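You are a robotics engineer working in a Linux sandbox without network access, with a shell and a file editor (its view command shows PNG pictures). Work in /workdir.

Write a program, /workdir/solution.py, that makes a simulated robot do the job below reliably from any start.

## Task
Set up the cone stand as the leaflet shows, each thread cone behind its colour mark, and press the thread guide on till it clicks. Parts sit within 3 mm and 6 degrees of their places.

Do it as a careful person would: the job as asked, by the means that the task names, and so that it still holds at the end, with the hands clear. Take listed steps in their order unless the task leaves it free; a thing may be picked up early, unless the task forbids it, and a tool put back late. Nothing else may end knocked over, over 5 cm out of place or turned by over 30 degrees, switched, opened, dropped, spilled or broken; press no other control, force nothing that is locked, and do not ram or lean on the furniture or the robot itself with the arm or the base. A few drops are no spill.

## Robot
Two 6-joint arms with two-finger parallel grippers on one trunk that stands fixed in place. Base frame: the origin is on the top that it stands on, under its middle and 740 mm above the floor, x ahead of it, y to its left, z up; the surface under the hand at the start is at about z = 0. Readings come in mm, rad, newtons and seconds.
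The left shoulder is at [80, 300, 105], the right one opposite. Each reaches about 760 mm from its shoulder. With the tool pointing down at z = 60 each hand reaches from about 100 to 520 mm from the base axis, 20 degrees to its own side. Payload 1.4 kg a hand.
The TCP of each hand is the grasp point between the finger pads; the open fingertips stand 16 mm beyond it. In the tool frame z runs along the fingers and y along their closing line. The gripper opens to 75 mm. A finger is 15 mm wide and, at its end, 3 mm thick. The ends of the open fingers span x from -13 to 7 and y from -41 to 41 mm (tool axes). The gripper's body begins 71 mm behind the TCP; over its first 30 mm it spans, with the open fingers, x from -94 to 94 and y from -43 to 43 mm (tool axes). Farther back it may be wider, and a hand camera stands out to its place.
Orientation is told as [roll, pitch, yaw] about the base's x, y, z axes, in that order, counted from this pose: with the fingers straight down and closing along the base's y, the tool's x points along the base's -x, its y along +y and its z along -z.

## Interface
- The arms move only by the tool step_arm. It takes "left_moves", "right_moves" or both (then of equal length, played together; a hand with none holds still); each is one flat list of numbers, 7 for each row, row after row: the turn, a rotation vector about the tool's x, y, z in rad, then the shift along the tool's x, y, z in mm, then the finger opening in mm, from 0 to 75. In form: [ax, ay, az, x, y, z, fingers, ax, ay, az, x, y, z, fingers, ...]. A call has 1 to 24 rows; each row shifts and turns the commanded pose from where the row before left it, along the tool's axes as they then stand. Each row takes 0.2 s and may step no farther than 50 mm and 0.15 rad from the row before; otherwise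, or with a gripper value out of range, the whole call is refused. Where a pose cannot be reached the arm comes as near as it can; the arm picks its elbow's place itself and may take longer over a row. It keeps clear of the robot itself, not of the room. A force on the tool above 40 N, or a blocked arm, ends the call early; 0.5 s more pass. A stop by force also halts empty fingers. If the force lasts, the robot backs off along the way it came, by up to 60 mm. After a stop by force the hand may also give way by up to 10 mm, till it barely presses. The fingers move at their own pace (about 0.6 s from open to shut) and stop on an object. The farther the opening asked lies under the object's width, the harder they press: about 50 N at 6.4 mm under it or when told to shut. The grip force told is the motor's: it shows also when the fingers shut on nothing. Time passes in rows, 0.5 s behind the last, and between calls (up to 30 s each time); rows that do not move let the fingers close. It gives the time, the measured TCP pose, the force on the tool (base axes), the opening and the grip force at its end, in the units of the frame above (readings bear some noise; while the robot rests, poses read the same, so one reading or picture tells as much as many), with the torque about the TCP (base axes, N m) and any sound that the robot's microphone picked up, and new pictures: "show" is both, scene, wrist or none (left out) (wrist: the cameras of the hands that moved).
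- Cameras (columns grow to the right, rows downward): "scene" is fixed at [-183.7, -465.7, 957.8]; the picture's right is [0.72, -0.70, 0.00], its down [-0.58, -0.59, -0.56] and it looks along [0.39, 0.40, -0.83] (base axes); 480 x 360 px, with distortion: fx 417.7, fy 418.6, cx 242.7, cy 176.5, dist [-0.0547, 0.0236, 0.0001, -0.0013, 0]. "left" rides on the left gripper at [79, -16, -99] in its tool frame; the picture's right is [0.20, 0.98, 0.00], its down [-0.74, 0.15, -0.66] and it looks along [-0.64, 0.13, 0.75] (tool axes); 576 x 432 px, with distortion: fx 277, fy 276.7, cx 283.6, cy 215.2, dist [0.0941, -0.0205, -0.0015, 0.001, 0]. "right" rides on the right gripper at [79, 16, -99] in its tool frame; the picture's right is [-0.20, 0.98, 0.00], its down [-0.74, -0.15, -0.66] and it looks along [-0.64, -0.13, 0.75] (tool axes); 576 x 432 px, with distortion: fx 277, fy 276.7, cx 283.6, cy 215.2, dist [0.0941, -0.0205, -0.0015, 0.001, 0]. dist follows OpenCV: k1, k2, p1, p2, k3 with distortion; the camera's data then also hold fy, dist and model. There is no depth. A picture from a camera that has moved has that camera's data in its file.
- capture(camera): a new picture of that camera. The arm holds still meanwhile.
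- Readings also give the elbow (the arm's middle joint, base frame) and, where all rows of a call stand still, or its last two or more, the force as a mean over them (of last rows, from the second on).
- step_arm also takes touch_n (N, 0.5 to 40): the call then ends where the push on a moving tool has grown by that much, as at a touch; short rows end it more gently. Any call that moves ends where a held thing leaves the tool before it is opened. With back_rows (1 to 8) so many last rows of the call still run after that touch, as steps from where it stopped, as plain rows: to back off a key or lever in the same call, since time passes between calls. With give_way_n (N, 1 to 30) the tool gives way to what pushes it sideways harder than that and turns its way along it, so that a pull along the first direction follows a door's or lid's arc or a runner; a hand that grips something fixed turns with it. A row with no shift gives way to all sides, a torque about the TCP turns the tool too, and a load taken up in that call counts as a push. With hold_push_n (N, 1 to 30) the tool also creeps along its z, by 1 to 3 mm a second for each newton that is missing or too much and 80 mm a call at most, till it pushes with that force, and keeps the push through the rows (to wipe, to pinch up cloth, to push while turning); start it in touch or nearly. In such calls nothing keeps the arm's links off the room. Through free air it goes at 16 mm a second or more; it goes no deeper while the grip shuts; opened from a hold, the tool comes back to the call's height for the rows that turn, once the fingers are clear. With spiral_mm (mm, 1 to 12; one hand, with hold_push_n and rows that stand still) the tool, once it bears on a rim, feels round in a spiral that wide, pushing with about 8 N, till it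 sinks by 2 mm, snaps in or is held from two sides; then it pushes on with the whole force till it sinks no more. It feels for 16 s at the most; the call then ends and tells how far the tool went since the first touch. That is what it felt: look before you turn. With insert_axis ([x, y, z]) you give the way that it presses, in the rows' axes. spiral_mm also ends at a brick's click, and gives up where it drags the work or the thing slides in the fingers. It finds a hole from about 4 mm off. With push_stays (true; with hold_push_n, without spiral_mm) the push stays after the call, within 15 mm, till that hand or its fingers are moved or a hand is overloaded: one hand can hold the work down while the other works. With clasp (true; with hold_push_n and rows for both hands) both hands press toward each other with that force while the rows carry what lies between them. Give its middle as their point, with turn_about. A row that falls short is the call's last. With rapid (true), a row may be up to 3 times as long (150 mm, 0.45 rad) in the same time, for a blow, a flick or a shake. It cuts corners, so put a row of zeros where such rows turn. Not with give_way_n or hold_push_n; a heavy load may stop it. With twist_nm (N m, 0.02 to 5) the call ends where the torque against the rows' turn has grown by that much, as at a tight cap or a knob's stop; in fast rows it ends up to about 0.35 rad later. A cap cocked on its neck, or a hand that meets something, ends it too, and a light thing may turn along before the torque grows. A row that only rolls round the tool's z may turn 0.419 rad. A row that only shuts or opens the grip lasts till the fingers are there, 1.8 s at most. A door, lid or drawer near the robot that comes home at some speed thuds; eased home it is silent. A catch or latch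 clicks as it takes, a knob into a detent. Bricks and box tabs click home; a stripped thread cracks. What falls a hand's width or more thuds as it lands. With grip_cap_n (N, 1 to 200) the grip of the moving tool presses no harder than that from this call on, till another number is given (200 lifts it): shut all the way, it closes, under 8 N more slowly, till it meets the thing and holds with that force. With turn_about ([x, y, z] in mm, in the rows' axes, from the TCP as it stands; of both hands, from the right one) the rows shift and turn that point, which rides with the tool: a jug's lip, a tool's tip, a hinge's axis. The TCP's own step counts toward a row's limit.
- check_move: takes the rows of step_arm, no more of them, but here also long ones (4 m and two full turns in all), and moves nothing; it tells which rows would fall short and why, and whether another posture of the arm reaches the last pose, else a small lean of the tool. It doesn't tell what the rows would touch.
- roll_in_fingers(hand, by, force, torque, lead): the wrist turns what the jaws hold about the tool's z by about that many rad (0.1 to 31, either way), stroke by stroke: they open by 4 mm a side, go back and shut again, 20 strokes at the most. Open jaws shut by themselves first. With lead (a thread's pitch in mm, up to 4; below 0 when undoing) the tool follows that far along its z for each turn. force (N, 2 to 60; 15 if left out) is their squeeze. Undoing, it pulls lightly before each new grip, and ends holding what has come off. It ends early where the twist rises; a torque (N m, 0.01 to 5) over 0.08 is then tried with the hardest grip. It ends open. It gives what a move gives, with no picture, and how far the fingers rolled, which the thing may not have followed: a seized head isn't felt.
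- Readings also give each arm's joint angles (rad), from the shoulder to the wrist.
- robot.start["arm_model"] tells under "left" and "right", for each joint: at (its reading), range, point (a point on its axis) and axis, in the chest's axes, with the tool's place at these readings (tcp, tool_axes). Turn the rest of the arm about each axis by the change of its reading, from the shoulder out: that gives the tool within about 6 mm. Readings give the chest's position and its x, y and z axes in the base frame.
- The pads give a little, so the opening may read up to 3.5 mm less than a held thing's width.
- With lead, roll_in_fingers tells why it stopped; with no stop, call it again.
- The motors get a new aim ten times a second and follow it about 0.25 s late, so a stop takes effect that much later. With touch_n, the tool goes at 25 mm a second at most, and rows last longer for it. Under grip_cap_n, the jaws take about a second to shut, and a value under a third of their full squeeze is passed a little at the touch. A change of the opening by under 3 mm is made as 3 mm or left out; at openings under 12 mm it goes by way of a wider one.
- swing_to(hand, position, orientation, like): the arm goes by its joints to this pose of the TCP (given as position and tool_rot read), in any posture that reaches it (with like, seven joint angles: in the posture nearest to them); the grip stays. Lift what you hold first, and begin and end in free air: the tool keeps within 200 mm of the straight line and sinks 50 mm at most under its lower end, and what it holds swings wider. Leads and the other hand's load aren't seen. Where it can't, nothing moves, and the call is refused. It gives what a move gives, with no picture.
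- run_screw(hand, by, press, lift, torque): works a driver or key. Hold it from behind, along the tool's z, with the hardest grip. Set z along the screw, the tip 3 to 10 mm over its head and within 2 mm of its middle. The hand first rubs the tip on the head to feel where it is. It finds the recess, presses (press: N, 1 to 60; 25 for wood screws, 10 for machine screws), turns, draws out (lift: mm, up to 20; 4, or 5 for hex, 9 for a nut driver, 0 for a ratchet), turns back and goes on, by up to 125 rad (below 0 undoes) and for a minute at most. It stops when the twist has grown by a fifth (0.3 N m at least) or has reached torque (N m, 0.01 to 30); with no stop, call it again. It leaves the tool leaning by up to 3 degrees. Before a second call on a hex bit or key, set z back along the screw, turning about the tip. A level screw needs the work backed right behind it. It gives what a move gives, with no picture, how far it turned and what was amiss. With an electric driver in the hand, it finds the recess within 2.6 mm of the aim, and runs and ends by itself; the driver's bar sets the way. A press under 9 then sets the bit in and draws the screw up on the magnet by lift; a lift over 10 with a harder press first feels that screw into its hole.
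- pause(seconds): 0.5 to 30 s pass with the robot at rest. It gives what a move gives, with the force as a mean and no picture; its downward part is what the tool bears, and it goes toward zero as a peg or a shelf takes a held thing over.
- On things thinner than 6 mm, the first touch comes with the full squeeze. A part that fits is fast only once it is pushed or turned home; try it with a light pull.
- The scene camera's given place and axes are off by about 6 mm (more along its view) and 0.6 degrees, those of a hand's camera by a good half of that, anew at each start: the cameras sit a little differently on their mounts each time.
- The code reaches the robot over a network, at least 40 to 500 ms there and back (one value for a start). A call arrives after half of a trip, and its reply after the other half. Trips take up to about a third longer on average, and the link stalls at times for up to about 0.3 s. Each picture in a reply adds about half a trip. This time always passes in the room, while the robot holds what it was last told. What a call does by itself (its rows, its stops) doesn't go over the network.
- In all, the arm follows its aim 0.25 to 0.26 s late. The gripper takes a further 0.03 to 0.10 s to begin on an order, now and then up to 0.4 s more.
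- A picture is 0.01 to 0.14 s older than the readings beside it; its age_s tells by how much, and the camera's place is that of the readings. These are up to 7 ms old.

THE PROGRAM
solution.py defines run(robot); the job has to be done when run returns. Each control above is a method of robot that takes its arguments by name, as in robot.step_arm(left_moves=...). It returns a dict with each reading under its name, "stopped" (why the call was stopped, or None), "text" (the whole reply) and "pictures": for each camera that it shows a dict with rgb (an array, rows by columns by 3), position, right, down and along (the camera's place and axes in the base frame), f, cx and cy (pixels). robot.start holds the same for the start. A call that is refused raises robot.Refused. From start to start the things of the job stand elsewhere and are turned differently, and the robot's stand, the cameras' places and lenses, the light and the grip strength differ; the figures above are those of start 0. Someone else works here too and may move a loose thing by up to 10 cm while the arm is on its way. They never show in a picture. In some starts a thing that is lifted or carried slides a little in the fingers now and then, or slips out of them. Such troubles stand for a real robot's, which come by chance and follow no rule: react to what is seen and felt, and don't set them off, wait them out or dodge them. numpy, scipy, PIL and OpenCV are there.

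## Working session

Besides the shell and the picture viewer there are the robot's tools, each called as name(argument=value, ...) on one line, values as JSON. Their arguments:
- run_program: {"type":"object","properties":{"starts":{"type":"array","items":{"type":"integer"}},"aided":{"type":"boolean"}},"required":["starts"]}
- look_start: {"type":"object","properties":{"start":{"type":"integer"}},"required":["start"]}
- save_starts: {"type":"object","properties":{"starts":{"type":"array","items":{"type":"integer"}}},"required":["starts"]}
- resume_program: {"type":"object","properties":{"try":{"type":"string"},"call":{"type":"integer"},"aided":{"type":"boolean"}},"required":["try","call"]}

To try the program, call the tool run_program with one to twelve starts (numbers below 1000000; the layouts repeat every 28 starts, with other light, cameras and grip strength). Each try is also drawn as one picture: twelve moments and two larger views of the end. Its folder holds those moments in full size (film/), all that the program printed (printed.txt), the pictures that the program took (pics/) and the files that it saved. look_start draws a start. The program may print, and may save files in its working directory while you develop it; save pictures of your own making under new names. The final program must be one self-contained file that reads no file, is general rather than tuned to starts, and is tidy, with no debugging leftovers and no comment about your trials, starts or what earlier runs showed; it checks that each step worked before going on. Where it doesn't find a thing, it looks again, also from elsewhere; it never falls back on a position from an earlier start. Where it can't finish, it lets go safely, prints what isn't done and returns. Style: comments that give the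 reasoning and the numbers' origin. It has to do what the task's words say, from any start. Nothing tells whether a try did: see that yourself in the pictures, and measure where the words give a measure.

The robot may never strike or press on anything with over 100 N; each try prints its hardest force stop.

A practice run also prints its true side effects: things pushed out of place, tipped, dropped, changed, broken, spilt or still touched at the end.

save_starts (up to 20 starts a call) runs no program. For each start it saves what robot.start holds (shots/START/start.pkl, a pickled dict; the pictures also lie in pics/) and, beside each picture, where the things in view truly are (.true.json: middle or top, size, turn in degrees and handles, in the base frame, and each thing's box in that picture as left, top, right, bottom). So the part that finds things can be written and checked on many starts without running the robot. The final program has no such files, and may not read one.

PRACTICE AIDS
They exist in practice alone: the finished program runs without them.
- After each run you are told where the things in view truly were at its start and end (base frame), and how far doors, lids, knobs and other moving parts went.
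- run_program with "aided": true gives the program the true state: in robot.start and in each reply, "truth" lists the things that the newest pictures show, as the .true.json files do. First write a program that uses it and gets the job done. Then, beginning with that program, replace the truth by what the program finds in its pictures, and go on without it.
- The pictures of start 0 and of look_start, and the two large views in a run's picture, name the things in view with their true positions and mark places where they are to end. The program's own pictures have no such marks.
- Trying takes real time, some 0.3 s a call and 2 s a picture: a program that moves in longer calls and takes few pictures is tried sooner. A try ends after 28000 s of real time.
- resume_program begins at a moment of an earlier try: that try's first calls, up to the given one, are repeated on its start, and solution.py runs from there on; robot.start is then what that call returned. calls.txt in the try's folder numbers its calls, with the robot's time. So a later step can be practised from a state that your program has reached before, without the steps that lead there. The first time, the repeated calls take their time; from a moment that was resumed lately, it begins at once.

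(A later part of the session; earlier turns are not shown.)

```bash
cd /workdir && cat src/a_geometry.py src/c_vision.py
```

```text
"""Sets up the cone stand in the leaflet's order: felt pads, cone holders, thread cones, mast, thread guide.

The joint readings are degrees off, so the arms first calibrate themselves on what their cameras see. Things are
located by fitting their outlines to the hand cameras' pictures. Every move is planned against convex shapes of all
known things; a part that no single grip can bring to its place goes by way of the table. Before a part goes on, it
and the stand are measured in the same pictures, which cancels what is left of the arm's error.

Units are mm, rad and N. Sizes of things and of the hand were measured in pictures unless a comment says otherwise.
"""
from collections import namedtuple
from itertools import islice, permutations

import cv2
import numpy as np
from scipy.linalg import block_diag
from scipy.optimize import least_squares
from scipy.spatial import ConvexHull
from scipy.spatial.transform import Rotation

DEG = np.pi / 180
X, Y, UP = np.eye(3)
HERE = np.eye(4)


class Trouble(Exception):
    """A step did not work out as expected."""


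# ---------------------------------------------------------------- poses (4 x 4; leading axes broadcast)

def turn(vector):
    vector = np.asarray(vector, float)
    return Rotation.from_rotvec(vector.reshape(-1, 3)).as_matrix().reshape(vector.shape + (3,))


def pose(place=(0, 0, 0), matrix=np.eye(3)):
    place = np.asarray(place, float)
    result = np.zeros(np.broadcast_shapes(place.shape[:-1], matrix.shape[:-2]) + (4, 4))
    result[..., :3, :3], result[..., :3, 3], result[..., 3, 3] = matrix, place, 1
    return result


def about(axis, angle, place=(0, 0, 0)):
    return pose(place, turn(np.multiply.outer(angle, axis)))


def inverse(p):
    back = np.swapaxes(p[..., :3, :3], -1, -2)
    return pose(-(back @ p[..., :3, 3:])[..., 0], back)


def apply(p, points):
    points = np.asarray(points, float)
    if points.ndim == 1:
        return p[..., :3, :3] @ points + p[..., :3, 3]
    return points @ np.swapaxes(p[..., :3, :3], -1, -2) + p[..., None, :3, 3]


def shifted(p, by):
    return pose(p[..., :3, 3] + by, p[..., :3, :3])


def nudged(p, step):
    """The pose moved by step = (turn, shift), both along its own axes."""
    return p @ pose(step[..., 3:], turn(step[..., :3]))


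def step_between(a, b):
    """The step with nudged(a, step) == b."""
    d = inverse(a) @ b
    vector = Rotation.from_matrix(d[..., :3, :3].reshape(-1, 3, 3)).as_rotvec()
    return np.concatenate([vector.reshape(d.shape[:-2] + (3,)), d[..., :3, 3]], -1)


def between(a, b, count):
    """`count` poses on the straight way from a to b, the last being b."""
    return nudged(a, np.outer(np.arange(1, count + 1) / count, step_between(a, b)))


def where(p):
    return p[..., :3, 3]


def yaw_of(p):
    return np.arctan2(p[..., 1, 0], p[..., 0, 0])


def lean_of(p):
    return np.arccos(np.clip(p[..., 2, 2], -1, 1))


def norm(v):
    return np.sqrt((v * v).sum(-1))


def unit(v):
    return v / np.maximum(norm(v), 1e-9)[..., None]


def spread(degrees, mm):
    """Covariance of a step, from the standard deviations of its turn and shift."""
    return np.diag(np.r_[np.ones(3) * degrees * DEG, np.ones(3) * mm] ** 2)


def carried(offset):
    """Turns a step of a pose p into the same motion as a step of p @ offset."""
    back = offset[:3, :3].T
    return np.block([[back, np.zeros((3, 3))], [back @ np.cross(np.eye(3), offset[:3, 3]).T, back]])


def circle(count):
    return np.arange(count) * 2 * np.pi / count


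def grid(*axes):
    return np.stack(np.meshgrid(*axes, indexing="ij"), -1).reshape(-1, len(axes)).astype(float)


# ---------------------------------------------------------------- convex solids (as sets of corner points)

def block(width, depth, *heights):
    return grid((-width / 2, width / 2), (-depth / 2, depth / 2), heights)


def lathe(*profile, count=32):
    """Rings about z; the profile lists (radius, height)."""
    a = circle(count)
    return np.vstack([np.c_[r * np.cos(a), r * np.sin(a), np.full(count, z)] for r, z in profile])


def rounded(width, depth, radius, *heights):
    ring = apply(about(UP, np.pi / 32), lathe(*[(radius, z) for z in heights]))
    ring[:, :2] += np.sign(ring[:, :2]) * (width / 2 - radius, depth / 2 - radius)
    return ring


def along_x(points):
    return points[:, [2, 0, 1]]


# The widest gap between two convex solids along any direction is a lower bound of their distance. These directions
# (the six axes first) are some 10 degrees apart, which gives away a few mm at most.
COMPASS = np.vstack([np.eye(3), -np.eye(3)] + [lathe((np.cos(e), np.sin(e)), count=int(48 * np.cos(e)))
                                               for e in np.arange(-80, 81, 10) * DEG]).astype(np.float32)
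FAR = 45.0     # gaps wider than this are all alike


class Obstacles:
    """Convex solids; those in `grown` count as 12 mm larger all round."""

    def __init__(self, solids, grown=()):
        self.extent = np.array([(s @ COMPASS.T).max(0) for s in (*solids, *grown)], np.float32)
        self.extent[len(solids):] += 12

    def gap(self, bodies):
        """The least gap to any of the bodies, for each of their poses; a body is [pose, corner, xyz]."""
        least = np.full(len(bodies[0]), FAR, np.float32)
        for body in bodies:
            body = body.astype(np.float32)
            rough = (np.c_[body.min(1), -body.max(1)][:, None] - self.extent[:, :6]).max(2)
            n, m = np.nonzero(rough < least[:, None])
            rows, index = np.unique(n, return_inverse=True)
            near = np.full((len(rows), len(COMPASS)), np.inf, np.float32)
            for corner in body[rows].swapaxes(0, 1):
                np.minimum(near, corner @ COMPASS.T, out=near)
            np.minimum.at(least, n, (near[index] - self.extent[m]).max(1))
        return least


# ---------------------------------------------------------------- pictures and outline fitting

FAINTEST = 0.02            # contrast of the faintest edge that counts; grain and wood figure stay under it
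BLEED = 0.45               # pixels by which a bright ground eats into the outline of a dark part
EITHER = (0, 0, 0)         # the tone of bare metal, which may be lighter or darker than what is behind it

# Colours are told by three sums of log R, G, B: brightness, blue over red, green over both. Counted from those of
# the table's wood in the same picture, they don't depend on exposure or cast, and the last two not on shade either.
HUE_AXES = np.array([[1 / 3, -1, -0.5], [1 / 3, 0, 1], [1 / 3, 1, -0.5]], np.float32)
WOOD_HUE = (-0.52, 0.045)
LOOKS = {"dark": ((-0.65, 0.46, -0.06), (1.1, 0.3, 0.15)),       # middle and spread
         "pale": ((0.4, 0.37, -0.03), (0.8, 0.22, 0.15)),
         "metal": ((0.0, 0.3, -0.045), (2.0, 0.33, 0.06)),
         "timber": ((0.3, 0.09, 0.04), (2.0, 0.16, 0.04)),
         "yellow": ((-0.37, -1.24, 0.56), (1.5, 0.6, 0.35)),
         "green": ((-0.55, 0.62, 0.53), (1.5, 0.45, 0.3)),
         "red": ((-0.8, -0.77, -0.65), (1.5, 0.5, 0.4)),
         "blue": ((-0.58, 1.35, -0.15), (1.5, 0.55, 0.3))}


def ahead_of_lens(c, near=8.0):
    """A convex solid in camera coordinates, cut off just in front of the lens."""
    front = c[:, 2] > near
    if front.all() or not front.any():
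        return c[front]
    a, b = c[front][:, None], c[~front][None]
    cut = a + (b - a) * ((a[..., 2] - near) / (a[..., 2] - b[..., 2] + 1e-9))[..., None]
    return np.vstack([c[front], cut.reshape(-1, 3)])


def silhouette(c, step):
    """Points on the outline of a convex solid, `step` rad apart, and the outline's direction there."""
    c = ahead_of_lens(c)
    if len(c) < 3:
        return np.zeros((0, 3)), np.zeros((0, 3))
    hull = cv2.convexHull((1000 * c[:, :2] / c[:, 2:]).astype(np.float32), returnPoints=False).ravel()
    a, b = c[hull], c[np.roll(hull, -1)]
    ends = np.r_[0, np.cumsum(norm(unit(a) - unit(b)) + 1e-9)]
    count = max(8, int(ends[-1] / step))
    at = (np.arange(count) + 0.5) * ends[-1] / count
    k = np.searchsorted(ends, at) - 1
    t = (at - ends[k]) / (ends[k + 1] - ends[k])
    t = t * norm(a)[k] / (t * norm(a)[k] + (1 - t) * norm(b)[k])
    return a[k] + (b - a)[k] * t[:, None], unit(b - a)[k]


class View:
    """A picture, the camera pose believed for it, and the part of it that the robot itself does not cover."""

    def __init__(self, picture, camera):
        self.camera = camera
        self.rgb = cv2.GaussianBlur(np.asarray(picture["rgb"], np.float32), (0, 0), 0.6)
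        self.size = np.array(self.rgb.shape[1::-1])
        self.focal = np.array([picture["f"], picture.get("fy", picture["f"])], float)
        self.centre = np.array([picture["cx"], picture["cy"]], float)
        self.dist = np.array(picture.get("dist", np.zeros(5)), float)
        self.free = np.zeros(self.rgb.shape[:2], np.uint8)
        self.free[4:-4, 4:-4] = 1

    def pixels(self, c):
        n = c[..., :2] / np.maximum(c[..., 2:], 1.0)
        x, y = n[..., 0], n[..., 1]
        k1, k2, p1, p2, k3 = self.dist
        r = np.minimum(x * x + y * y, 2.0)     # the polynomial holds only as far as the picture's corners
        radial = 1 + r * (k1 + r * (k2 + r * k3))
        bent = np.stack([x * radial + 2 * p1 * x * y + p2 * (r + 2 * x * x),
                         y * radial + 2 * p2 * x * y + p1 * (r + 2 * y * y)], -1)
        return bent * self.focal + self.centre

    def local(self, points):
        return apply(inverse(self.camera), points)

    def lookup(self, image, c):
        """An image's values at points in camera coordinates; those at its corner for points behind the lens."""
        p = (np.clip(self.pixels(c), 0, self.size - 1) * (c[..., 2:] > 9)).round().astype(int)
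        return image[p[..., 1], p[..., 0]]

    def colours(self, pixels):
        p = pixels.astype(np.float32)
        return cv2.remap(self.rgb, p[..., 0], p[..., 1], cv2.INTER_LINEAR, borderMode=cv2.BORDER_REPLICATE)

    def likeness(self, look):
        """An image of how much each pixel has a look (see LOOKS): +1 fully, -1 not at all, 0 where the robot is."""
        hues = cv2.GaussianBlur(np.log(self.rgb + 8) @ HUE_AXES, (0, 0), 1.0)
        sample = hues[::3, ::3][self.free[::3, ::3] > 0]
        wood = sample[(np.abs(sample[:, 1:] - WOOD_HUE) < (0.25, 0.12)).all(1)]
        reference = np.median(wood, 0) if len(wood) > 200 else np.r_[np.median(sample[:, 0]), WOOD_HUE]
        middle, width = LOOKS[look]
        return np.clip(3 * (1 - norm((hues - reference - middle) / width)), -1, 1) * self.free

    def blot(self, image, solids, margin):
        """Clears the image where these solids show, and `margin` pixels round them."""
        for solid in solids:
            rim = silhouette(self.local(solid), 0.03)[0]
            if len(rim):
                polygon = np.clip(self.pixels(rim), -3000, 3000).round().astype(np.int32)
                cv2.fillPoly(image, [polygon], 0)
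                cv2.polylines(image, [polygon], True, 0, 2 * margin)
        return image


class Outline:
    """The outline of a convex solid or face. `tone` weighs R, G, B so that the inside is the higher.

    `greyer` adds the ratio of blue to red, which tells grey things from wood and ignores their shadows and ribs.
    """

    def __init__(self, points, tone, weight=1.0, keep=None, facing=None, greyer=0.0):
        self.points, self.weight = points, weight
        self.tone = np.r_[np.divide(tone, np.abs(tone).sum() or 1), greyer]
        self.keep = keep          # picks, from points and the eye in the thing's axes, those on real edges
        self.facing = facing      # a face shows only from the side of this normal


def hidden(points, eye, screens):
    """Which points are behind a screen, or before one that looks the same. A screen is (faces, pose, alike)."""
    result = np.zeros(len(points), bool)
    for faces, place, alike in screens:
        normals = faces[:, :3] @ place[:3, :3].T
        outside = normals @ (eye - where(place)) + faces[:, 3]
        rate = (points - eye) @ normals.T
        t = -outside / np.where(np.abs(rate) < 1e-9, 1e-9, rate)
        leave = np.minimum(np.where(rate >= 0, t, np.inf).min(1), np.inf if alike else 1 - 4 / norm(points - eye))
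        result |= np.where(rate < 0, t, 0).max(1) < leave
    return result


class Edges:
    """Points on a thing's outlines, as one view should show them."""

    def __init__(self, view, outlines, place, screens=()):
        to_camera = inverse(view.camera) @ place
        back = inverse(to_camera)
        eye, rows = where(back), [np.zeros((0, 11))]
        for line in outlines:
            if line.facing is None or unit(eye - line.points.mean(0)) @ line.facing > 0.15:
                c, along = silhouette(apply(to_camera, line.points), 4 / view.focal[0])
                keep = line.keep(apply(back, c), eye) if line.keep and len(c) else np.ones(len(c), bool)
                rows.append(np.c_[c, along, np.tile([*line.tone, line.weight], (len(c), 1))][keep])
        rows = np.vstack(rows)
        rows = rows[view.lookup(view.free, rows[:, :3]) > 0]
        rows = rows[~hidden(apply(view.camera, rows[:, :3]), where(view.camera), screens)]
        c = rows[:, :3]
        self.view, self.tone, self.weight, self.pixels = view, rows[:, 6:10], rows[:, 10], view.pixels(c)
        self.tangent = unit(view.pixels(c + 0.1 * rows[:, 3:6]) - self.pixels)
        self.outward = self.tangent[:, ::-1] * (1, -1)
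        per_mm = np.stack([((view.pixels(c + 0.05 * axis) - self.pixels) * self.outward).sum(1) / 0.05
                           for axis in to_camera[:3, :3].T], 1)
        self.slopes = np.c_[np.cross(apply(back, c), per_mm), per_mm]    # outward pixels per unit of a step

    def consensus(self, contrast, roughness, reach):
        """How far out each edge lies if the whole outline is shifted to where it fits best.

        That is where it meets the most contrast, and where no edges of the ground run on into it.
        """
        shifts = grid(*[np.arange(-reach, reach + 1)] * 2)
        shifts = shifts[norm(shifts) <= reach]
        strength = np.tanh(cv2.GaussianBlur(contrast, (5, 1), 1.0).clip(0) / (3 * FAINTEST)) - np.tanh(roughness / (3 * FAINTEST))
        outs = self.outward @ shifts.T
        score = self.weight @ np.take_along_axis(strength, outs.round().astype(int) + reach, 1) / self.weight.sum()
        return outs[:, (score - 0.15 * (norm(shifts) / reach) ** 2).argmax(), None]

    def measure(self, reach, whole=False):
        """How far out each edge truly lies (pixels), and whether one was found within reach.

        Matching the outline as a `whole` first keeps a thin thing's one side from being taken for its other.
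        """
        if not len(self.pixels):
            return np.zeros(0), np.zeros(0, bool)
        s = np.arange(-reach - 2, reach + 3.0)
        across = self.pixels[:, None] + s[None, :, None] * self.outward[:, None]
        colours = sum(self.view.colours(across + k * self.tangent[:, None]) for k in (-1.2, 0, 1.2)) / 3
        grey = np.log((colours[..., 2] + 8) / (colours[..., 0] + 8)) * colours.mean((1, 2))[:, None]
        change, level = colours[:, :-2] - colours[:, 2:], (colours[:, :-2] + colours[:, 2:]).mean(2) + 30
        fall = np.where(self.tone[:, :3].any(1)[:, None], np.einsum("nsc,nc->ns", change, self.tone[:, :3]),
                        np.abs(change).mean(2)) + self.tone[:, 3:] * (grey[:, :-2] - grey[:, 2:])
        contrast = (fall / level)[:, 1:-1]
        peak = (fall[:, 1:-1] >= fall[:, :-2]) & (fall[:, 1:-1] > fall[:, 2:]) & (contrast > FAINTEST)
        odd = s[2:-2] / reach
        if whole:
            inside = across[:, 2:-2] - 3 * self.outward[:, None]
            one, other = (self.view.colours(inside + k * self.tangent[:, None]) for k in (-1.5, 1.5))
            roughness = np.abs(one - other).mean(2) / ((one + other).mean(2) + 30)
            odd = (s[2:-2] - self.consensus(contrast, roughness, reach)) / 3
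        merit = peak * (np.abs(odd) < 2) * np.sqrt(np.clip(contrast, 0, 0.3)) * np.exp(-0.5 * odd ** 2)
        k, n = merit.argmax(1) + 1, np.arange(len(fall))
        before, at, after = fall[n, k - 1], fall[n, k], fall[n, k + 1]
        fraction = 0.5 * (before - after) / np.minimum(before - 2 * at + after, -1e-6)
        return s[k + 1] + np.clip(fraction, -0.5, 0.5) + BLEED * (self.tone[:, 0] * self.tone[:, 3] < 0), merit.max(1) > 0


class Thing:
    """A kind of thing at a pose that is known to within the covariance `doubt`."""

    def __init__(self, kind, place, doubt=None, seat=None):
        self.kind, self.place, self.doubt = kind, place, doubt
        self.seat = seat                      # for a part that is mounted, its pose on the base
        self.shown, self.count = 0, 0         # how many of its outline points a fit sought, and found in place
        self.support = 0.0                    # the share of those found

    @property
    def convincing(self):
        """Whether a fit found the thing. A base that is off along its length would still meet its long edges."""
        return self.count >= 20 and self.support > (0.66 if self.kind.name == "base" and self.shown > 150 else 0.5)

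    def solids(self):
        return [apply(self.place, s) for s in self.kind.solids]


VIEW_DOUBT = spread(0.3, 2.0)      # how far two calibrated views may disagree about a thing
SWELL = 0.25                       # pixels by which blur may widen or narrow a thing; so size tells little of distance


def fit(views, things, others=(), reaches=(9, 6, 3, 2), whole=0):
    """Refines some things' poses on their edges and returns them as new things, in the first view's frame.

    A thing with a seat rides on the first thing, and counts toward its support. Each further view may be a little
    off as a whole; what it then tells is how the things lie to each other. The first `whole` rounds match outlines
    as a whole.
    """
    count, pivot = len(things), things[0].place
    riding = np.array([t.seat is not None for t in things])
    guesses = [t.place if t.seat is None else t.seat for t in things] + [pivot] * len(views[1:])
    doubts = [t.doubt for t in things] + [VIEW_DOUBT] * len(views[1:])
    prior, poses = np.linalg.inv(block_diag(*doubts, SWELL ** 2 * np.eye(count * len(views)))), np.array(guesses)

    def places():
        return np.where(riding[:, None, None], poses[0] @ poses[:count], poses[:count])

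    for number, reach in enumerate(reaches):
        slopes, columns, now = [], [], places()
        for v, view in enumerate(views):
            shift = poses[count + v - 1] @ inverse(pivot) if v else HERE
            scene = [(t.kind, shift @ p) for t, p in [*zip(things, now), *((t, t.place) for t in others)]]
            for k, (kind, place) in enumerate(scene[:count]):
                edges = Edges(view, kind.outlines, place, kind.screens(view, place, scene[:k] + scene[k + 1:]))
                slope = np.zeros((len(edges.weight), len(poses), 6))
                slope[:, k] = edges.slopes * (1, 1, not kind.round, 1, 1, 1)
                if riding[k]:
                    slope[:, 0] = edges.slopes @ carried(poses[k])
                if v:
                    slope[:, count + v - 1] = edges.slopes @ carried(inverse(pivot) @ now[k])
                slopes.append(slope.reshape(-1, 6 * len(poses)))
                columns.append((*edges.measure(reach, number < whole), edges.weight, np.full(len(slope), k)))
        slope = np.c_[np.vstack(slopes), block_diag(*[np.ones((len(s), 1)) for s in slopes])]
        offset, seen, weight, owner = map(np.concatenate, zip(*columns))
        step, drift = np.zeros(len(prior)), np.r_[step_between(np.array(guesses), poses).ravel(), np.zeros(len(slopes))]
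        for scale in reach * np.array([1.0, 0.5, 0.3, 0.22, 0.22]):
            trust = seen * weight / (1 + ((offset - slope @ step) / scale) ** 2) ** 2
            trust = trust / (0.5 + 0.15 * reach) ** 2     # neighbouring points err together
            information = (slope.T * trust) @ slope + prior
            step = np.linalg.solve(information, (slope.T * trust) @ offset - prior @ drift)
        poses = nudged(poses, step[:6 * len(poses)].reshape(-1, 6))
    met, doubt = seen & (np.abs(offset - slope @ step) < 0.9), np.linalg.inv(information)
    results = [Thing(t.kind, place, doubt[6 * k:6 * k + 6, 6 * k:6 * k + 6]) for k, (t, place) in enumerate(zip(things, places()))]
    for k, result in enumerate(results):
        mine = (owner == k) | (riding[owner] & (k == 0))
        result.shown, result.count = mine.sum(), (met & mine).sum()
        result.support = weight[met & mine].sum() / max(weight[mine].sum(), 1e-9)
    return results


def clearest(views, corners, count):
    """The indices of those views that show the most of some points, from nearest."""
    merits = np.array([v.lookup(v.free, v.local(corners)).mean() / norm(corners.mean(0) - where(v.camera)) for v in views])
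    return [k for k in np.argsort(-merits)[:count] if merits[k] > 0.4 * merits.max()]


def sweep(views, images, kind, stances, spots, apart):
    """Rough poses, best first, at which the images (+1 like the kind, -1 unlike, 0 unknown) show its shape.

    Poses at one spot differ by the angle `apart` at least.
    """
    scores, pitch = np.zeros((len(stances), len(spots))), kind.pitch
    cells = np.unique((spots / (10 * pitch)).round(), axis=0, return_inverse=True)[1].ravel()
    shapes = [(core, 1 / len(kind.cores)) for core in kind.cores] + [(hole, -0.25) for hole in kind.holes]
    for cell in range(cells.max(initial=-1) + 1):      # the outline hardly changes within a cell
        near = cells == cell
        places = shifted(stances, spots[near].mean(0))
        chosen = clearest(views, apply(places[::7], np.vstack(kind.cores)).reshape(-1, 3), 3)
        for view, image in ((views[v], images[v]) for v in chosen):
            shifts = ((spots[near] - spots[near].mean(0)) @ view.camera[:3, :3])[:, None]
            for k, to_camera in enumerate(inverse(view.camera) @ places):
                for shape, weight in shapes:
                    rim, along = silhouette(apply(to_camera, shape), 2.5 * pitch / norm(where(to_camera)))
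                    if len(rim):
                        out = 0.8 * pitch * unit(np.cross(along, rim))
                        contrast = view.lookup(image, rim - out + shifts) - view.lookup(image, rim + out + shifts)
                        scores[k, near] += weight * contrast.mean(1) / (len(chosen) + 0.5)
    while scores.size and scores.max() > 0.1:
        k, n = np.unravel_index(scores.argmax(), scores.shape)
        yield shifted(stances[k], spots[n])
        similar = norm(step_between(stances[k], stances)[:, :3]) < apart
        scores[np.ix_(similar, norm(spots - spots[n]) < 4 * pitch)] = 0
```

```bash
cd /workdir && for s in 140 142 143 144 146 147 149 150 151 153; do echo "== $s"; grep '^!!\|^real\|limit\|GONE\|NOT\|Error\|NO ROUTE\|DRILL\|DROP\|GIVEN' runs/026_start$s/dev.log | cut -c1-140 | uniq -c | head -30; done
```

```text
== 140
      1 DRILL 7 {'drop': ['holder', 'cone', 'guide'], 'spindles': [0, 2]}
      1 !! #101 Setback: the felt pad is not where it was
      1 DROP holder at [257.  65. 218.]
      1 !! #180 Setback: drill
      1 DROP cone at [ 321. -187.  152.]
      1 !! #392 Setback: drill
      1   GONE thread guide [279. -15.   8.] thread guide [276.9 -14.2   8.9] y79.2 l2.5 s0.27 n55
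      2   NO ROUTE ['cone holder']
      1 GIVEN UP yellow thread cone
      2   NO ROUTE ['cone holder']
      1 DROP guide at [ 376. -121.  234.]
      1 !! #496 Setback: drill
      1   NO ROUTE ['cone holder']
      1 GIVEN UP thread guide
      1 limit reached
      1 real 1722 s cpu 169 s calls 521
== 142
      1 DRILL 0 {'drop': ['holder', 'cone', 'mast', 'guide']}
      1 DROP holder at [356. 113. 145.]
      1 !! #114 Setback: drill
      1 DROP cone at [ 346. -190.  214.]
      1 !! #191 Setback: drill
      1 !! #227 Setback: the fingers met something before the green thread cone
      1 !! #266 Setback: the right arm stopped in row 12 (right hand): the arm was blocked (hand on something outside); the commanded pose is now th
      1 !! #294 Setback: the left arm stopped in row 4 (left hand): the held thing left the tool; the commanded pose is now the measured one
      1   GONE thread guide [ 418. -132.   11.] thread guide [ 415.6 -139.6   17.5] y84.5 l13.1 s0.31 n84
      1 !! #329 Setback: no clear way for the left hand
      1 DROP mast at [335. -76. 273.]
      1 !! #397 Setback: drill
      1 DROP guide at [ 273. -187.  255.]
      1 !! #497 Setback: drill
      1 !! #534 Setback: the thread guide is not where it was
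      1   GONE thread guide [106.  33.   2.] thread guide [112.3  33.7   1.9] y58.9 l19.6 s0.23 n79
      1 !! #619 Setback: the thread guide did not click
      1 !! #656 Setback: the thread guide did not click
      1 !! #692 Setback: the thread guide did not click
      1 !! #729 Setback: the thread guide did not click
      1   GONE thread guide [ 282. -182.  190.] thread guide [ 283.8 -178.1  190.9] y-90.0 l21.9 s0.29 n46
      1 !! #827 Setback: the thread guide did not click
      1 !! #864 Setback: the thread guide did not click
      1 limit reached
      1 real 2504 s cpu 180 s calls 864
== 143
      1 DRILL 1 {'drop': ['holder', 'cone', 'mast', 'guide']}
      1 DROP holder at [275.  37. 138.]
      1 !! #123 Setback: drill
      1 DROP cone at [337. -54. 147.]
      1 !! #201 Setback: drill
      1   GONE thread guide [398. -70.   9.] thread guide [395.8 -70.5   6.8] y91.3 l7.8 s0.32 n93
      1 DROP mast at [386.  90. 172.]
      1 !! #303 Setback: drill
      1 !! #306 Setback: the left arm stopped in row 12 (left hand): the held thing left the tool; the commanded pose is now the measured one
      1   GONE cone holder [293.  67.  16.] cone holder [288.9  67.3  17. ] y-80.1 l95.1 s0.22 n20
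      1   GONE thread guide [397. -73.   7.] thread guide [396.3 -72.    8.2] y123.6 l11.1 s0.30 n90
      1   GONE cone holder [428. 185.   7.] cone holder [417.4 188.1  15. ] y0.2 l6.9 s0.29 n33
      1   GONE cone holder [435. 328.   6.] cone holder [433.4 324.5   9.4] y0.5 l9.4 s0.27 n15
      1   NO ROUTE ['thread guide']
      1 !! #371 Setback: the mast is not where it was
      1   NO ROUTE ['thread guide']
      1 GIVEN UP mast
      1 limit reached
      1 real 1443 s cpu 163 s calls 395
== 144
      1 DRILL 9 {'drop': ['mast']}
      1 DROP mast at [401.  59. 166.]
      1 !! #177 Setback: drill
      1 !! #187 Setback: the mast is not where it was
      1 !! #195 Setback: the mast is not where it was
      1   NOT ENTERED
      1 !! #223 Setback: the mast is far off its line
      1 !! #233 Setback: the mast is not where it was
      1   GONE mast [ 386. -282.   45.] mast [ 388.2 -282.8   50.2] y-55.4 l9.8 s0.31 n55
      1   NO ROUTE ['green thread cone', 'red thread cone', 'blue thread cone']
      1 !! #250 Setback: no mast is to be seen that can be brought to its place
      1   NO ROUTE ['green thread cone', 'red thread cone', 'blue thread cone']
      1 GIVEN UP mast
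      1 limit reached
      1 real 984 s cpu 121 s calls 267
== 146
      1 DRILL 4 {'drop': ['holder', 'cone', 'mast', 'guide']}
      1 DROP holder at [320.  28. 219.]
      1 !! #116 Setback: drill
      1 !! #307 Setback: the red thread cone slid in the fingers
      1 DROP cone at [ 337. -521.  209.]
      1 !! #448 Setback: drill
      1   GONE blue thread cone [ 252. -436.    7.] blue thread cone [ 250.1 -437.     5.1] y8.5 l2.4 s0.33 n22
      1   NO ROUTE ['yellow thread cone', 'green thread cone', 'felt pad']
      1 !! #470 Setback: no red thread cone is to be seen that can be brought to its place
      1   NO ROUTE ['yellow thread cone', 'green thread cone', 'felt pad']
      1 GIVEN UP red thread cone
      1 DROP mast at [360.  72. 179.]
      1 !! #501 Setback: drill
      1 !! #532 Setback: the fingers met something before the mast
      1 !! #565 Setback: the fingers met something before the mast
      1 !! #599 Setback: the fingers met something before the mast
      1 !! #639 Setback: the fingers did not shut on the mast
      1 !! #672 Setback: the fingers met something before the mast
      1 !! #714 Setback: the fingers met something before the mast
      1 !! #749 Setback: the fingers met something before the mast
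      1 !! #780 Setback: the fingers met something before the mast
      1 !! #813 Setback: the fingers met something before the mast
      1 !! #848 Setback: the fingers met something before the mast
      1 limit reached
      1 real 2504 s cpu 228 s calls 848
== 147
      1 DRILL 3 {'drop': ['holder', 'cone', 'mast', 'guide']}
      1 DROP holder at [272. -45. 162.]
      1 !! #118 Setback: drill
      1 DROP cone at [ 360. -397.  240.]
      1 !! #218 Setback: drill
      1 !! #245 Setback: the right arm stopped in row 19 (right hand): the held thing left the tool; the commanded pose is now the measured one
      1 !! #307 Setback: the right arm stopped in row 8 (right hand): the held thing left the tool; the commanded pose is now the measured one
      1 DROP mast at [350. -73. 243.]
      1 !! #381 Setback: drill
      1   NO ROUTE ['yellow thread cone', 'blue thread cone', 'red thread cone']
      1 !! #427 Setback: no mast is to be seen that can be brought to its place
      1   GONE mast [ 417. -258.    4.] mast [ 423.5 -258.9   15.4] y171.1 l86.1 s0.38 n29
      1 !! #549 Setback: the mast is not where it was
      1   NO ROUTE ['yellow thread cone', 'blue thread cone', 'red thread cone']
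      1 GIVEN UP mast
      1 limit reached
      1 real 2002 s cpu 249 s calls 564
== 149
      1 DRILL 6 {'drop': ['pad', 'holder', 'guide']}
      1 DROP pad at [277.  39. 115.]
      1 !! #82 Setback: drill
      1 DROP holder at [313.  -7. 159.]
      1 !! #162 Setback: drill
      1 DROP guide at [ 345. -115.  218.]
      1 !! #310 Setback: drill
      1   GONE cone holder [388.  10.  16.] cone holder [395.3  11.6  24.9] y150.2 l96.9 s0.31 n26
      1 !! #400 Done.
      1 real 1378 s cpu 135 s calls 400
== 150
      1 DRILL 2 {'drop': ['holder', 'cone', 'mast', 'guide']}
      1 DROP holder at [338. -26. 169.]
      1 !! #116 Setback: drill
      1 DROP cone at [ 406. -262.  207.]
      1 !! #192 Setback: drill
      1   GONE thread guide [ 422. -185.    8.] thread guide [ 427.6 -180.     5.1] y89.8 l7.5 s0.27 n80
      1 !! #236 Setback: the red thread cone is not where it was
      1   GONE red thread cone [ 106. -130.   51.] red thread cone [ 104.9 -130.5   49.1] y-164.9 l5.7 s0.13 n28
      1 DROP mast at [437.  83. 198.]
      1 !! #310 Setback: drill
      1   NO ROUTE ['yellow thread cone', 'green thread cone', 'blue thread cone']
      1 !! #332 Setback: no mast is to be seen that can be brought to its place
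      1   NO ROUTE ['yellow thread cone', 'green thread cone', 'blue thread cone']
      1 GIVEN UP mast
      1 limit reached
      1 real 1268 s cpu 143 s calls 346
== 151
      1 DRILL 8 {'drop': ['holder', 'cone', 'guide'], 'spindles': [0, 2]}
      1 DROP holder at [303. -88. 212.]
      1 !! #157 Setback: drill
      1 !! #264 Setback: the right arm stopped in row 6 (right hand): the held thing left the tool; the commanded pose is now the measured one
      1 DROP guide at [ 381. -192.   81.]
      1 !! #415 Setback: drill
      1 !! #507 Done.
      1 real 1720 s cpu 144 s calls 507
== 153
      1 DRILL 5 {'drop': ['pad', 'holder', 'guide']}
      1 DROP pad at [306.  81. 149.]
      1 !! #80 Setback: drill
      1 DROP holder at [ 235. -218.  157.]
      1 !! #158 Setback: drill
      1 DROP guide at [ 306. -175.  212.]
      1 !! #292 Setback: drill
      1 !! #321 Setback: the thread guide is not where it was
      1 !! #367 Setback: the thread guide is not where it was
      1   GONE thread guide [321. 336.  -1.] thread guide [318.1 333.4  -0. ] y150.9 l8.1 s0.14 n29
      1 !! #471 Done.
      1 real 1620 s cpu 156 s calls 471
```

```bash
cd /workdir && cat devhooks.py; cat drill1.py; cat lg.sh
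```

```text
def _cal(r,t,self,view,landmark,seen):
    if _CFG.get('cal') or self.cuts: L('cal #%d %s'%(_R[0].n,view.arm.side[0]),brief(seen),'-> cost %.0f'%self.cost,self.cuts or '',where(landmark.place).round(1),'%.1fs'%t)
    self.n=getattr(self,'n',0)+1;_CFG['calinfo']='%d sightings cost %.0f'%(self.n,self.cost)
after(Calibration,'add',_cal)
after(Eyes,'sight',lambda r,t,self,view,kind,*a:None if r or kind.round else L('no sight #%d'%_R[0].n,kind.name,'%.1fs'%t))
after(Scene,'way',lambda r,t,self,arm,goal:L('  way',arm.side,'none' if r is None else len(r),'%.1fs'%t) if r is None or t>4 else None)
after(Eyes,'survey',lambda r,t,self:L('survey #%d'%_R[0].n,_CFG['calinfo'],'mounts',*['%.2f'%a.mount_support for a in self.scene.arms],*[a.errors[:6]/DEG for a in self.scene.arms]))
def _stock(r,t,self,views,*a):
    L('stock #%d %d views %.0fs missing'%(_R[0].n,len(views),t),[k.name for k in r])
    L('   ','; '.join('%s %s l%.0f'%(t.kind.name.replace('thread ','').replace('cone h','h').replace('felt ',''),apply(t.place,t.kind.middle).round().astype(int),lean_of(t.place)/DEG)+(' s%.2f'%t.support if t.support else '') for t in self.scene.things if t.seat is None))
after(Eyes,'take_stock',_stock)
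after(Eyes,'confirm',lambda r,t,self,views,thing:None if r else L('  GONE',thing.kind.name,where(thing.place).round(),brief(_LAST[0][1][0])))
_measure=Eyes.measure;_LAST=[None]
def measure(self,views,thing,with_stand=False):
    self.scene.update();before=[t.place for t in [self.scene.stand]*with_stand+[thing]];tag='';_LAST[0]=None;_LAST[1:]=[]
    try: r=_measure(self,views,thing,with_stand);_LAST[0]=r.made;return r
    except Trouble: tag=' FAIL';raise
    finally:
        vs,out,others=_LAST[0];out=[out[0]]*with_stand+[out[-1]];tag+=' SLIPFIT'*(len(_LAST)>2)
        L('  see #%d v%d'%(_R[0].n,len(views)),' | '.join('%s d%s %.1fdeg s%.2f n%d'%(t.kind.name.split()[-1],(where(t.place)-where(b)).round(1),norm(step_between(b,t.place)[:3])/DEG,t.support,t.count) for t,b in zip(out,before)),
          'rel %s %s'%((lambda d:(where(d).round(1),(d[:2,2]/DEG).round(1)))(inverse(out[0].place)@out[1].place)) if len(out)==2 else 'at %s'%where(out[0].place).round(1),tag)
        if _CFG.get('draw'): show(out[-1])
Eyes.measure=measure
_fit2=fit
def fit(views,things,others=(),*a,**k):
    out=_fit2(views,things,others,*a,**k);_LAST[0]=out[0].made;_LAST[1:]=_LAST[1:3]+[1];return out
after(Job,'set_down',lambda r,t,self,arm,tool:L('  set down #%d'%_R[0].n,where(tool).round()))
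def _tilt(tool): return np.degrees(np.arccos(-tool[2,2]))
after(Job,'choose',lambda r,t,self,things:None if not things else L('  NO ROUTE',[x.kind.name for x in things][:3]) if r is None else L('== #%d %.0fs'%(_R[0].n,max(a.reply['clock'] for a in self.arms)),r[0].kind.name,where(r[0].place).round(),'->',where(r[1].offset),r[2].arm.side,'cost %.1f'%r[2].cost,'tilt %.0f'%_tilt(r[2].take),'' if r[2].last else 'RELAY %s'%where(r[2].give).round(),'%.1fs'%t))
after(Arm,'approach',lambda r,t,self,goal,*a:L('  appr #%d short %.1f'%(_R[0].n,r),'miss',(where(self.tool)-where(goal)).round(1),(step_between(goal,self.tool)[:3]/DEG).round(1),'F',self.reply[self.side+'_force']))
after(Arm,'sink',lambda r,t,self,depth,*a,**k:L('  sink #%d %.1f of %.1f'%(_R[0].n,r,depth),'F',self.reply[self.side+'_force']))
after(Arm,'fingers',lambda r,t,self,o,**k:L('  grip #%d'%_R[0].n,self.width,self.reply[self.side+'_gripper_force']) if k else None)
after(Job,'post_watcher',lambda r,t,self,*a:L('  watcher',r,'%.1fs'%t))
after(Job,'enter',lambda r,t,self,*a:None if r else L('  NOT ENTERED'))
after(Eyes,'fills',lambda r,t,self,views,thing:None if r else L('  NOT FILLED',thing.kind.name))
after(Arm,'press',lambda r,t,self,*a:L('  press #%d'%_R[0].n,self.heard))
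def print(*a,**k):
    import builtins
    if 'file' in k: return builtins.print(*a,**k)
    if _LOG[0]: L('!! #%d'%_R[0].n,*a)
    if not isinstance(_R[0],Replayer) and a[0]!='Setback:': builtins.print(*a)
def _kinds(job): return {k.name:k for k in [PAD,HOLDER,MAST,GUIDE,TRAY,CONE_TRAY,REST,LEAFLET,*CONES.values(),base(job.colours)]}
def snapshot(job):
    sc=job.scene
    d=dict(start={k:v for k,v in _CFG['start'].items() if k!='pictures'},colours=job.colours,walls=sc.walls,setbacks=sc.setbacks,floor=sc.floor,things=[(t.kind.name,t.place,t.seat) for t in sc.things],
      arms=[dict({k:getattr(a,k) for k in('errors','mount','given_mount','mount_support','opening','reading','width','reply')},load=sc.things.index(a.load) if a.load else None,grip=a.grip and a.grip.__dict__) for a in job.arms])
    for a in d['arms']: a['reply']={k:v for k,v in a['reply'].items() if k!='pictures'}
    _os.makedirs('snap',exist_ok=True);_pk.dump(d,open('snap/%d.pkl'%_R[0].n,'wb'))
def restore(robot,path):
    d=_pk.load(open(path,'rb'));_CFG['start']=d['start'];real=robot.start;mm=Eyes.measure_mount;Eyes.measure_mount=lambda *a:None
    robot.start=dict(d['start'],pictures={s:dict(position=(0,0,0),right=X,down=Y,along=UP) for s in('left','right')});job=Job(robot);robot.start=real;Eyes.measure_mount=mm
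    sc=job.scene;job.colours=d['colours'];sc.walls=d['walls'];sc.floor=d['floor'];sc.setbacks=d.get('setbacks',[]);K=_kinds(job)
    for n,p,s in d['things']: t=Thing(K[n],p);t.seat=s;sc.things.append(t)
    sc.stand=[t for t in sc.things if t.kind.name=='base'][0]
    for a,x in zip(job.arms,d['arms']):
        a.__dict__.update(x);a.load=None if x['load'] is None else sc.things[x['load']]
        if x['grip']: a.grip=Grip.__new__(Grip);a.grip.__dict__.update(x['grip'])
    return job
_advance=Job.advance
class Enough(BaseException): pass
def advance(self):
    if not isinstance(_R[0],Replayer): snapshot(self)
    _CFG['count']=_CFG.get('count',0)+1
    if _CFG['count']>_CFG.get('limit',999): raise Enough
    _advance(self)
Job.advance=advance
_regain=Job.regain
def regain(self):
    if _CFG.pop('fresh',0): return
    _CFG['troubles']=_CFG.get('troubles',0)+1
    if _CFG['troubles']>_CFG.get('most',6): raise Enough
    _regain(self)
Job.regain=regain
_press=Job.press_guide
def press_guide(self):
    if not isinstance(_R[0],Replayer): snapshot(self)
    _press(self)
Job.press_guide=press_guide
def devrun(robot):
    global Job
    _CFG['start']=robot.start;J=Job
    try:
        if _CFG.get('resume'):
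            import glob as _g
            run_,n=_CFG['resume'];job=restore(robot,_g.glob('/workdir/runs/%s*/snap/%d.pkl'%(run_,n))[0]);robot.n=n
            _CFG['fresh']=1;exec(_CFG.get('code',''),dict(globals(),job=job,robot=robot));Job=lambda r:job
        _run(robot)
    except Enough: L('limit reached')
    finally: Job=J
def dump_measure(self,views,things):
    sc=self.scene;sc.update();_os.makedirs(_CFG.get('mdir','meas'),exist_ok=True)
    d=dict(n=_R[0].n,colours=_CFG['job'].colours,views=[dict({k:v for k,v in v.__dict__.items() if k not in('arm','rgb','free')},side=v.arm.side,free=cv2.imencode('.png',v.free)[1]) for v in views],
      things=[(t.kind.name,t.place,t.seat) for t in sc.things],asked=[sc.things.index(t) for t in things],setbacks=[],
      arms=[dict({k:getattr(a,k) for k in('errors','mount','given_mount','mount_support','opening','reading','width')},reply={},load=sc.things.index(a.load) if a.load else None,grip=a.grip and a.grip.__dict__) for a in sc.arms],walls=sc.walls,floor=sc.floor,start={k:v for k,v in _CFG['start'].items() if k!='pictures'})
    _pk.dump(d,open('%s/%03d.pkl'%(_CFG.get('mdir','meas'),_R[0].n),'wb'))
_m2=Eyes.measure
def measure2(self,views,thing,with_stand=False):
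    if not _CFG.get('nodump'): dump_measure(self,views,[self.scene.stand]*with_stand+[thing])
    return _m2(self,views,thing,with_stand)
Eyes.measure=measure2
after(Eyes,'picture',lambda r,t,*a:setattr(r,'n',_R[0].n))
after(Job,'__init__',lambda r,t,self,robot:_CFG.update(job=self))
# ---- recovery drills (practice only): a shortened job in which parts are let go on the way
def drill(job):
    cfg=_CFG['drill'];rs=np.random.default_rng(int(abs(_CFG['start']['left_position'][2])*1000+abs(_CFG['start']['right_position'][0])*10))
    k=0
    while True:
        try: _os.makedirs('/tmp/drill_%s/%d'%(cfg['id'],k));break
        except FileExistsError: k+=1
    plan=cfg['plans'][k%len(cfg['plans'])];L('DRILL',k,plan);keep=[SPINDLES[i] for i in plan.get('spindles',[int(rs.integers(4))])]+[0];todo=list(plan.get('drop',[]));skip=set()
    def open_seats():
        on_pad,on_mast=PLATE_TOP+8,PLATE_TOP+MAST_LENGTH-GUIDE.depth
        steps=[[(PAD,u,PLATE_TOP) for u in SPINDLES],[(HOLDER,u,on_pad) for u in SPINDLES],[(CONES[c],u,on_pad) for c,u in zip(job.colours,SPINDLES)],[(MAST,0,PLATE_TOP)],[(GUIDE,0,on_mast)]]
        job.scene.update()
        for step in steps:
            e=[Seat(kind,job.scene.stand,pose((u,0,z))) for kind,u,z in step if u in keep and kind not in skip and not any(t.seat is not None and abs(t.seat[0,3]-u)<1 for t in job.scene.of(kind))]
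            if e: return e
        return []
    job.open_seats=open_seats;go=job.go;choose=job.choose;tries={}
    def go2(arm,tool):
        name=arm.load and arm.load.kind.name.split()[-1]
        if name in todo:
            todo.remove(name);job.eyes.park(job.scene.other(arm));path=job.scene.way(arm,arm.angles_for(tool))
            if path is not None:
                arm.follow(path[:max(2,int(len(path)*rs.uniform(.2,.9)))]);job.scene.update();L('DROP',name,'at',apply(arm.load.place,arm.load.kind.middle).round())
                o=arm.opening;arm.fingers(arm.width+(22 if name=='pad' else 16));arm.fingers(arm.opening);arm.fingers(o);raise Trouble('drill')
        go(arm,tool)
    def choose2(things):
        r=choose(things)
        if things and r is None:
            kind=open_seats()[0].kind;tries[kind]=tries.get(kind,0)+1
            if tries[kind]>1 and kind not in (MAST,GUIDE): L('GIVEN UP',kind.name);skip.add(kind);return choose(things)
            if tries[kind]>1: L('GIVEN UP',kind.name);raise Enough
        return r
    job.go=go2;job.choose=choose2;exec(plan.get('code',''),dict(globals(),job=job))
after(Job,'__init__',lambda r,t,self,robot:drill(self) if _CFG.get('drill') else None)
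def _truth(r,t,self,views,*a):
    if _CFG.get('drill'): L('    truth:','; '.join('%s %s l%s'%(x['name'].replace('thread ','').replace('cone h','h').replace('felt ',''),np.round(x.get('centre',[0])).astype(int),x.get('tilt')) for x in _ALL.values() if 'shirt' not in x['name'] and 'board' not in x['name']));_ALL.clear()
_ALL={}
after(Eyes,'take_stock',_truth)
after(Eyes,'picture',lambda r,t,*a:_ALL.update({(x['name'],*(np.round(np.array(x.get('centre',[0]))/8) if 'pad' in x['name'] or 'holder' in x['name'] else ())):x for x in _TRUTH}))
after(Job,'get_clear',lambda *a:_ALL.clear())
import json,time
far="GUIDE.grips=[g for g in GUIDE.grips if g.cost==2.5]"
blind="""pw=job.post_watcher
job.post_watcher=lambda arm,seat,*a:False if seat.kind.name.split()[-1] in %r else pw(arm,seat,*a)
for k in CONES.values(): k.grips=[g for g in k.grips if abs(np.arctan2(-g.tool[2,0],-g.tool[2,2])/DEG-48)<1 or g.cost]
HOLDER.grips=[g for g in HOLDER.grips if np.arctan2(-g.tool[2,0],-g.tool[2,2])/DEG>39]
"""
plans=[dict(drop=['holder','cone','mast','guide'])]*5+[dict(drop=['pad','holder','guide'])]*2+[dict(drop=['holder','cone','guide'],spindles=[0,2])]*2+[dict(drop=['mast']),dict(code=far+'\n'+(blind%(('cone',),)).rsplit('HOLDER',1)[0],spindles=[0,1,2,3]),dict(code=blind%(('cone','holder','guide'),),spindles=[1,2])]
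json.dump(dict(draw=1,most=14,secs=3300,drill=dict(id=int(time.time()),plans=plans)),open('devcfg.json','w'))
#!/bin/bash
# lg.sh RUN FROM TO : log lines between two call numbers
awk -v a=$2 -v b=${3:-99999} '{if(match($0,/#[0-9]+/)) n=substr($0,RSTART+1,RLENGTH-1)+0} n>=a&&n<=b' runs/$1*/dev.log | grep -v '^    \|^  File' | sed 's/  */ /g;s/\[ /[/g;s/; the commanded pose.*//' | cut -c1-${W:-170}
```

```bash
cd /workdir && W=200 ./lg.sh 026_start146 498 680; grep -n "truth:" runs/026_start146/dev.log | tail -3 | cut -c1-400
```

```text
!! #501 Setback: drill
stock #522 6 views 13s missing []
== #522 1497s mast [163. 23. 4.] -> [0. 0. 12.] left cost 16.7 tilt 37 RELAY [110. 3. 18.] 0.4s
 see #528 v1 mast d[-0.1 3.7 4.4] 1.0deg s0.92 n56 at [162.4 26.6 8.1] 
 appr #532 short 7.2 miss [0.8 4.4 5.7] [0.1 0.2 -0.1] F [0.1, 0.3, -0.5]
!! #532 Setback: the fingers met something before the mast
stock #554 6 views 1s missing []
== #554 1602s mast [344. 92. 4.] -> [0. 0. 12.] left cost 17.7 tilt 43 RELAY [110. 11. 17.] 0.4s
 see #561 v1 mast d[0.4 0.2 3. ] 0.6deg s0.92 n61 at [344.8 92.3 6.6] 
 appr #565 short 10.5 miss [-1.9 4.5 9.8] [-0.4 0. -0.1] F [-0.5, -0.1, 0.1]
!! #565 Setback: the fingers met something before the mast
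stock #587 6 views 1s missing []
== #587 1691s mast [344. 93. 5.] -> [0. 0. 12.] left cost 11.6 tilt 38 RELAY [110. 30. 18.] 0.4s
 see #594 v1 mast d[2.4 1.9 3.8] 1.0deg s0.96 n75 at [346.2 94.9 9. ] 
 appr #599 short 4.8 miss [-0.2 1.3 5.2] [-0. 0.1 -0.1] F [-2.0, 1.2, 3.2]
!! #599 Setback: the fingers met something before the mast
stock #622 6 views 1s missing []
== #622 1789s mast [346. 91. 4.] -> [0. 0. 12.] left cost 18.2 tilt 27 RELAY [110. 33. 17.] 0.4s
 see #629 v1 mast d[2.7 3.3 4. ] 1.2deg s0.97 n76 at [348.2 93.9 8.2] 
 see #631 v1 mast d[2.7 3.2 1.8] 0.8deg s0.96 n73 at [350.8 97.1 10. ] 
 see #633 v1 mast d[1.9 1.9 1.9] 0.6deg s0.96 n73 at [352.7 99. 11.9] 
 appr #637 short 0.0 miss [-0.6 -0.3 -0.2] [0. -0.2 -0.1] F [-0.8, -0.3, 2.6]
 grip #638 0.0 31.1
 grip #639 0.0 31.4
!! #639 Setback: the fingers did not shut on the mast
stock #660 6 views 1s missing []
== #660 1881s mast [346. 93. 4.] -> [0. 0. 12.] right cost 12.4 tilt 44 0.4s
 see #664 v1 mast d[2.3 -5.7 -6. ] 2.0deg s0.94 n66 at [348. 87.1 -2.4] 
 see #666 v1 mast d[-0.9 1.8 2.8] 0.2deg s0.59 n50 at [164.7 17.5 -5.9] 
 see #668 v1 mast d[-0.5 2.5 2.7] 0.4deg s0.78 n58 at [164.1 20. -3.2] 
 appr #672 short 9.7 miss [-6.1 0.2 7.6] [-0.4 -0.2 -1. ] F [-6.0, -2.9, 7.8]
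!! #672 Setback: the fingers met something before the mast
165:    truth: cone stand base [ 242 -161   42] l0; flat mast [253  58   4] l90; pad [ 242 -215   16] l0; holder [142 310  16] l95; yellow cone [ 375 -476   61] l0; pad [206 188  19] l0; holder [ 242 -215   41] l0; green cone [ 236 -528   61] l0; pad [218 114  19] l0; holder [421 294  21] l0; red cone [ 297 -449   32] l94; pad [268 276  19] l0; holder [356 214  29] l0; blue cone [ 250 -433   61] l
172:    truth: cone stand base [ 242 -161   42] l0; flat mast [253  58   4] l90; pad [ 242 -215   16] l0; holder [142 310  16] l95; yellow cone [ 375 -476   61] l0; pad [206 188  19] l0; holder [ 242 -215   41] l0; green cone [ 236 -528   61] l0; pad [218 114  19] l0; holder [421 294  21] l0; red cone [ 297 -449   32] l94; pad [268 276  19] l0; holder [356 214  29] l0; blue cone [ 250 -433   61] l
179:    truth: cone stand base [ 242 -161   42] l0; flat mast [253  58   4] l90; pad [ 242 -215   16] l0; holder [142 310  16] l95; yellow cone [ 375 -476   61] l0; pad [206 188  19] l0; holder [ 242 -215   41] l0; green cone [ 236 -528   61] l0; pad [218 114  19] l0; holder [421 294  21] l0; red cone [ 297 -449   32] l94; pad [268 276  19] l0; holder [356 214  29] l0; blue cone [ 250 -433   61] l
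```

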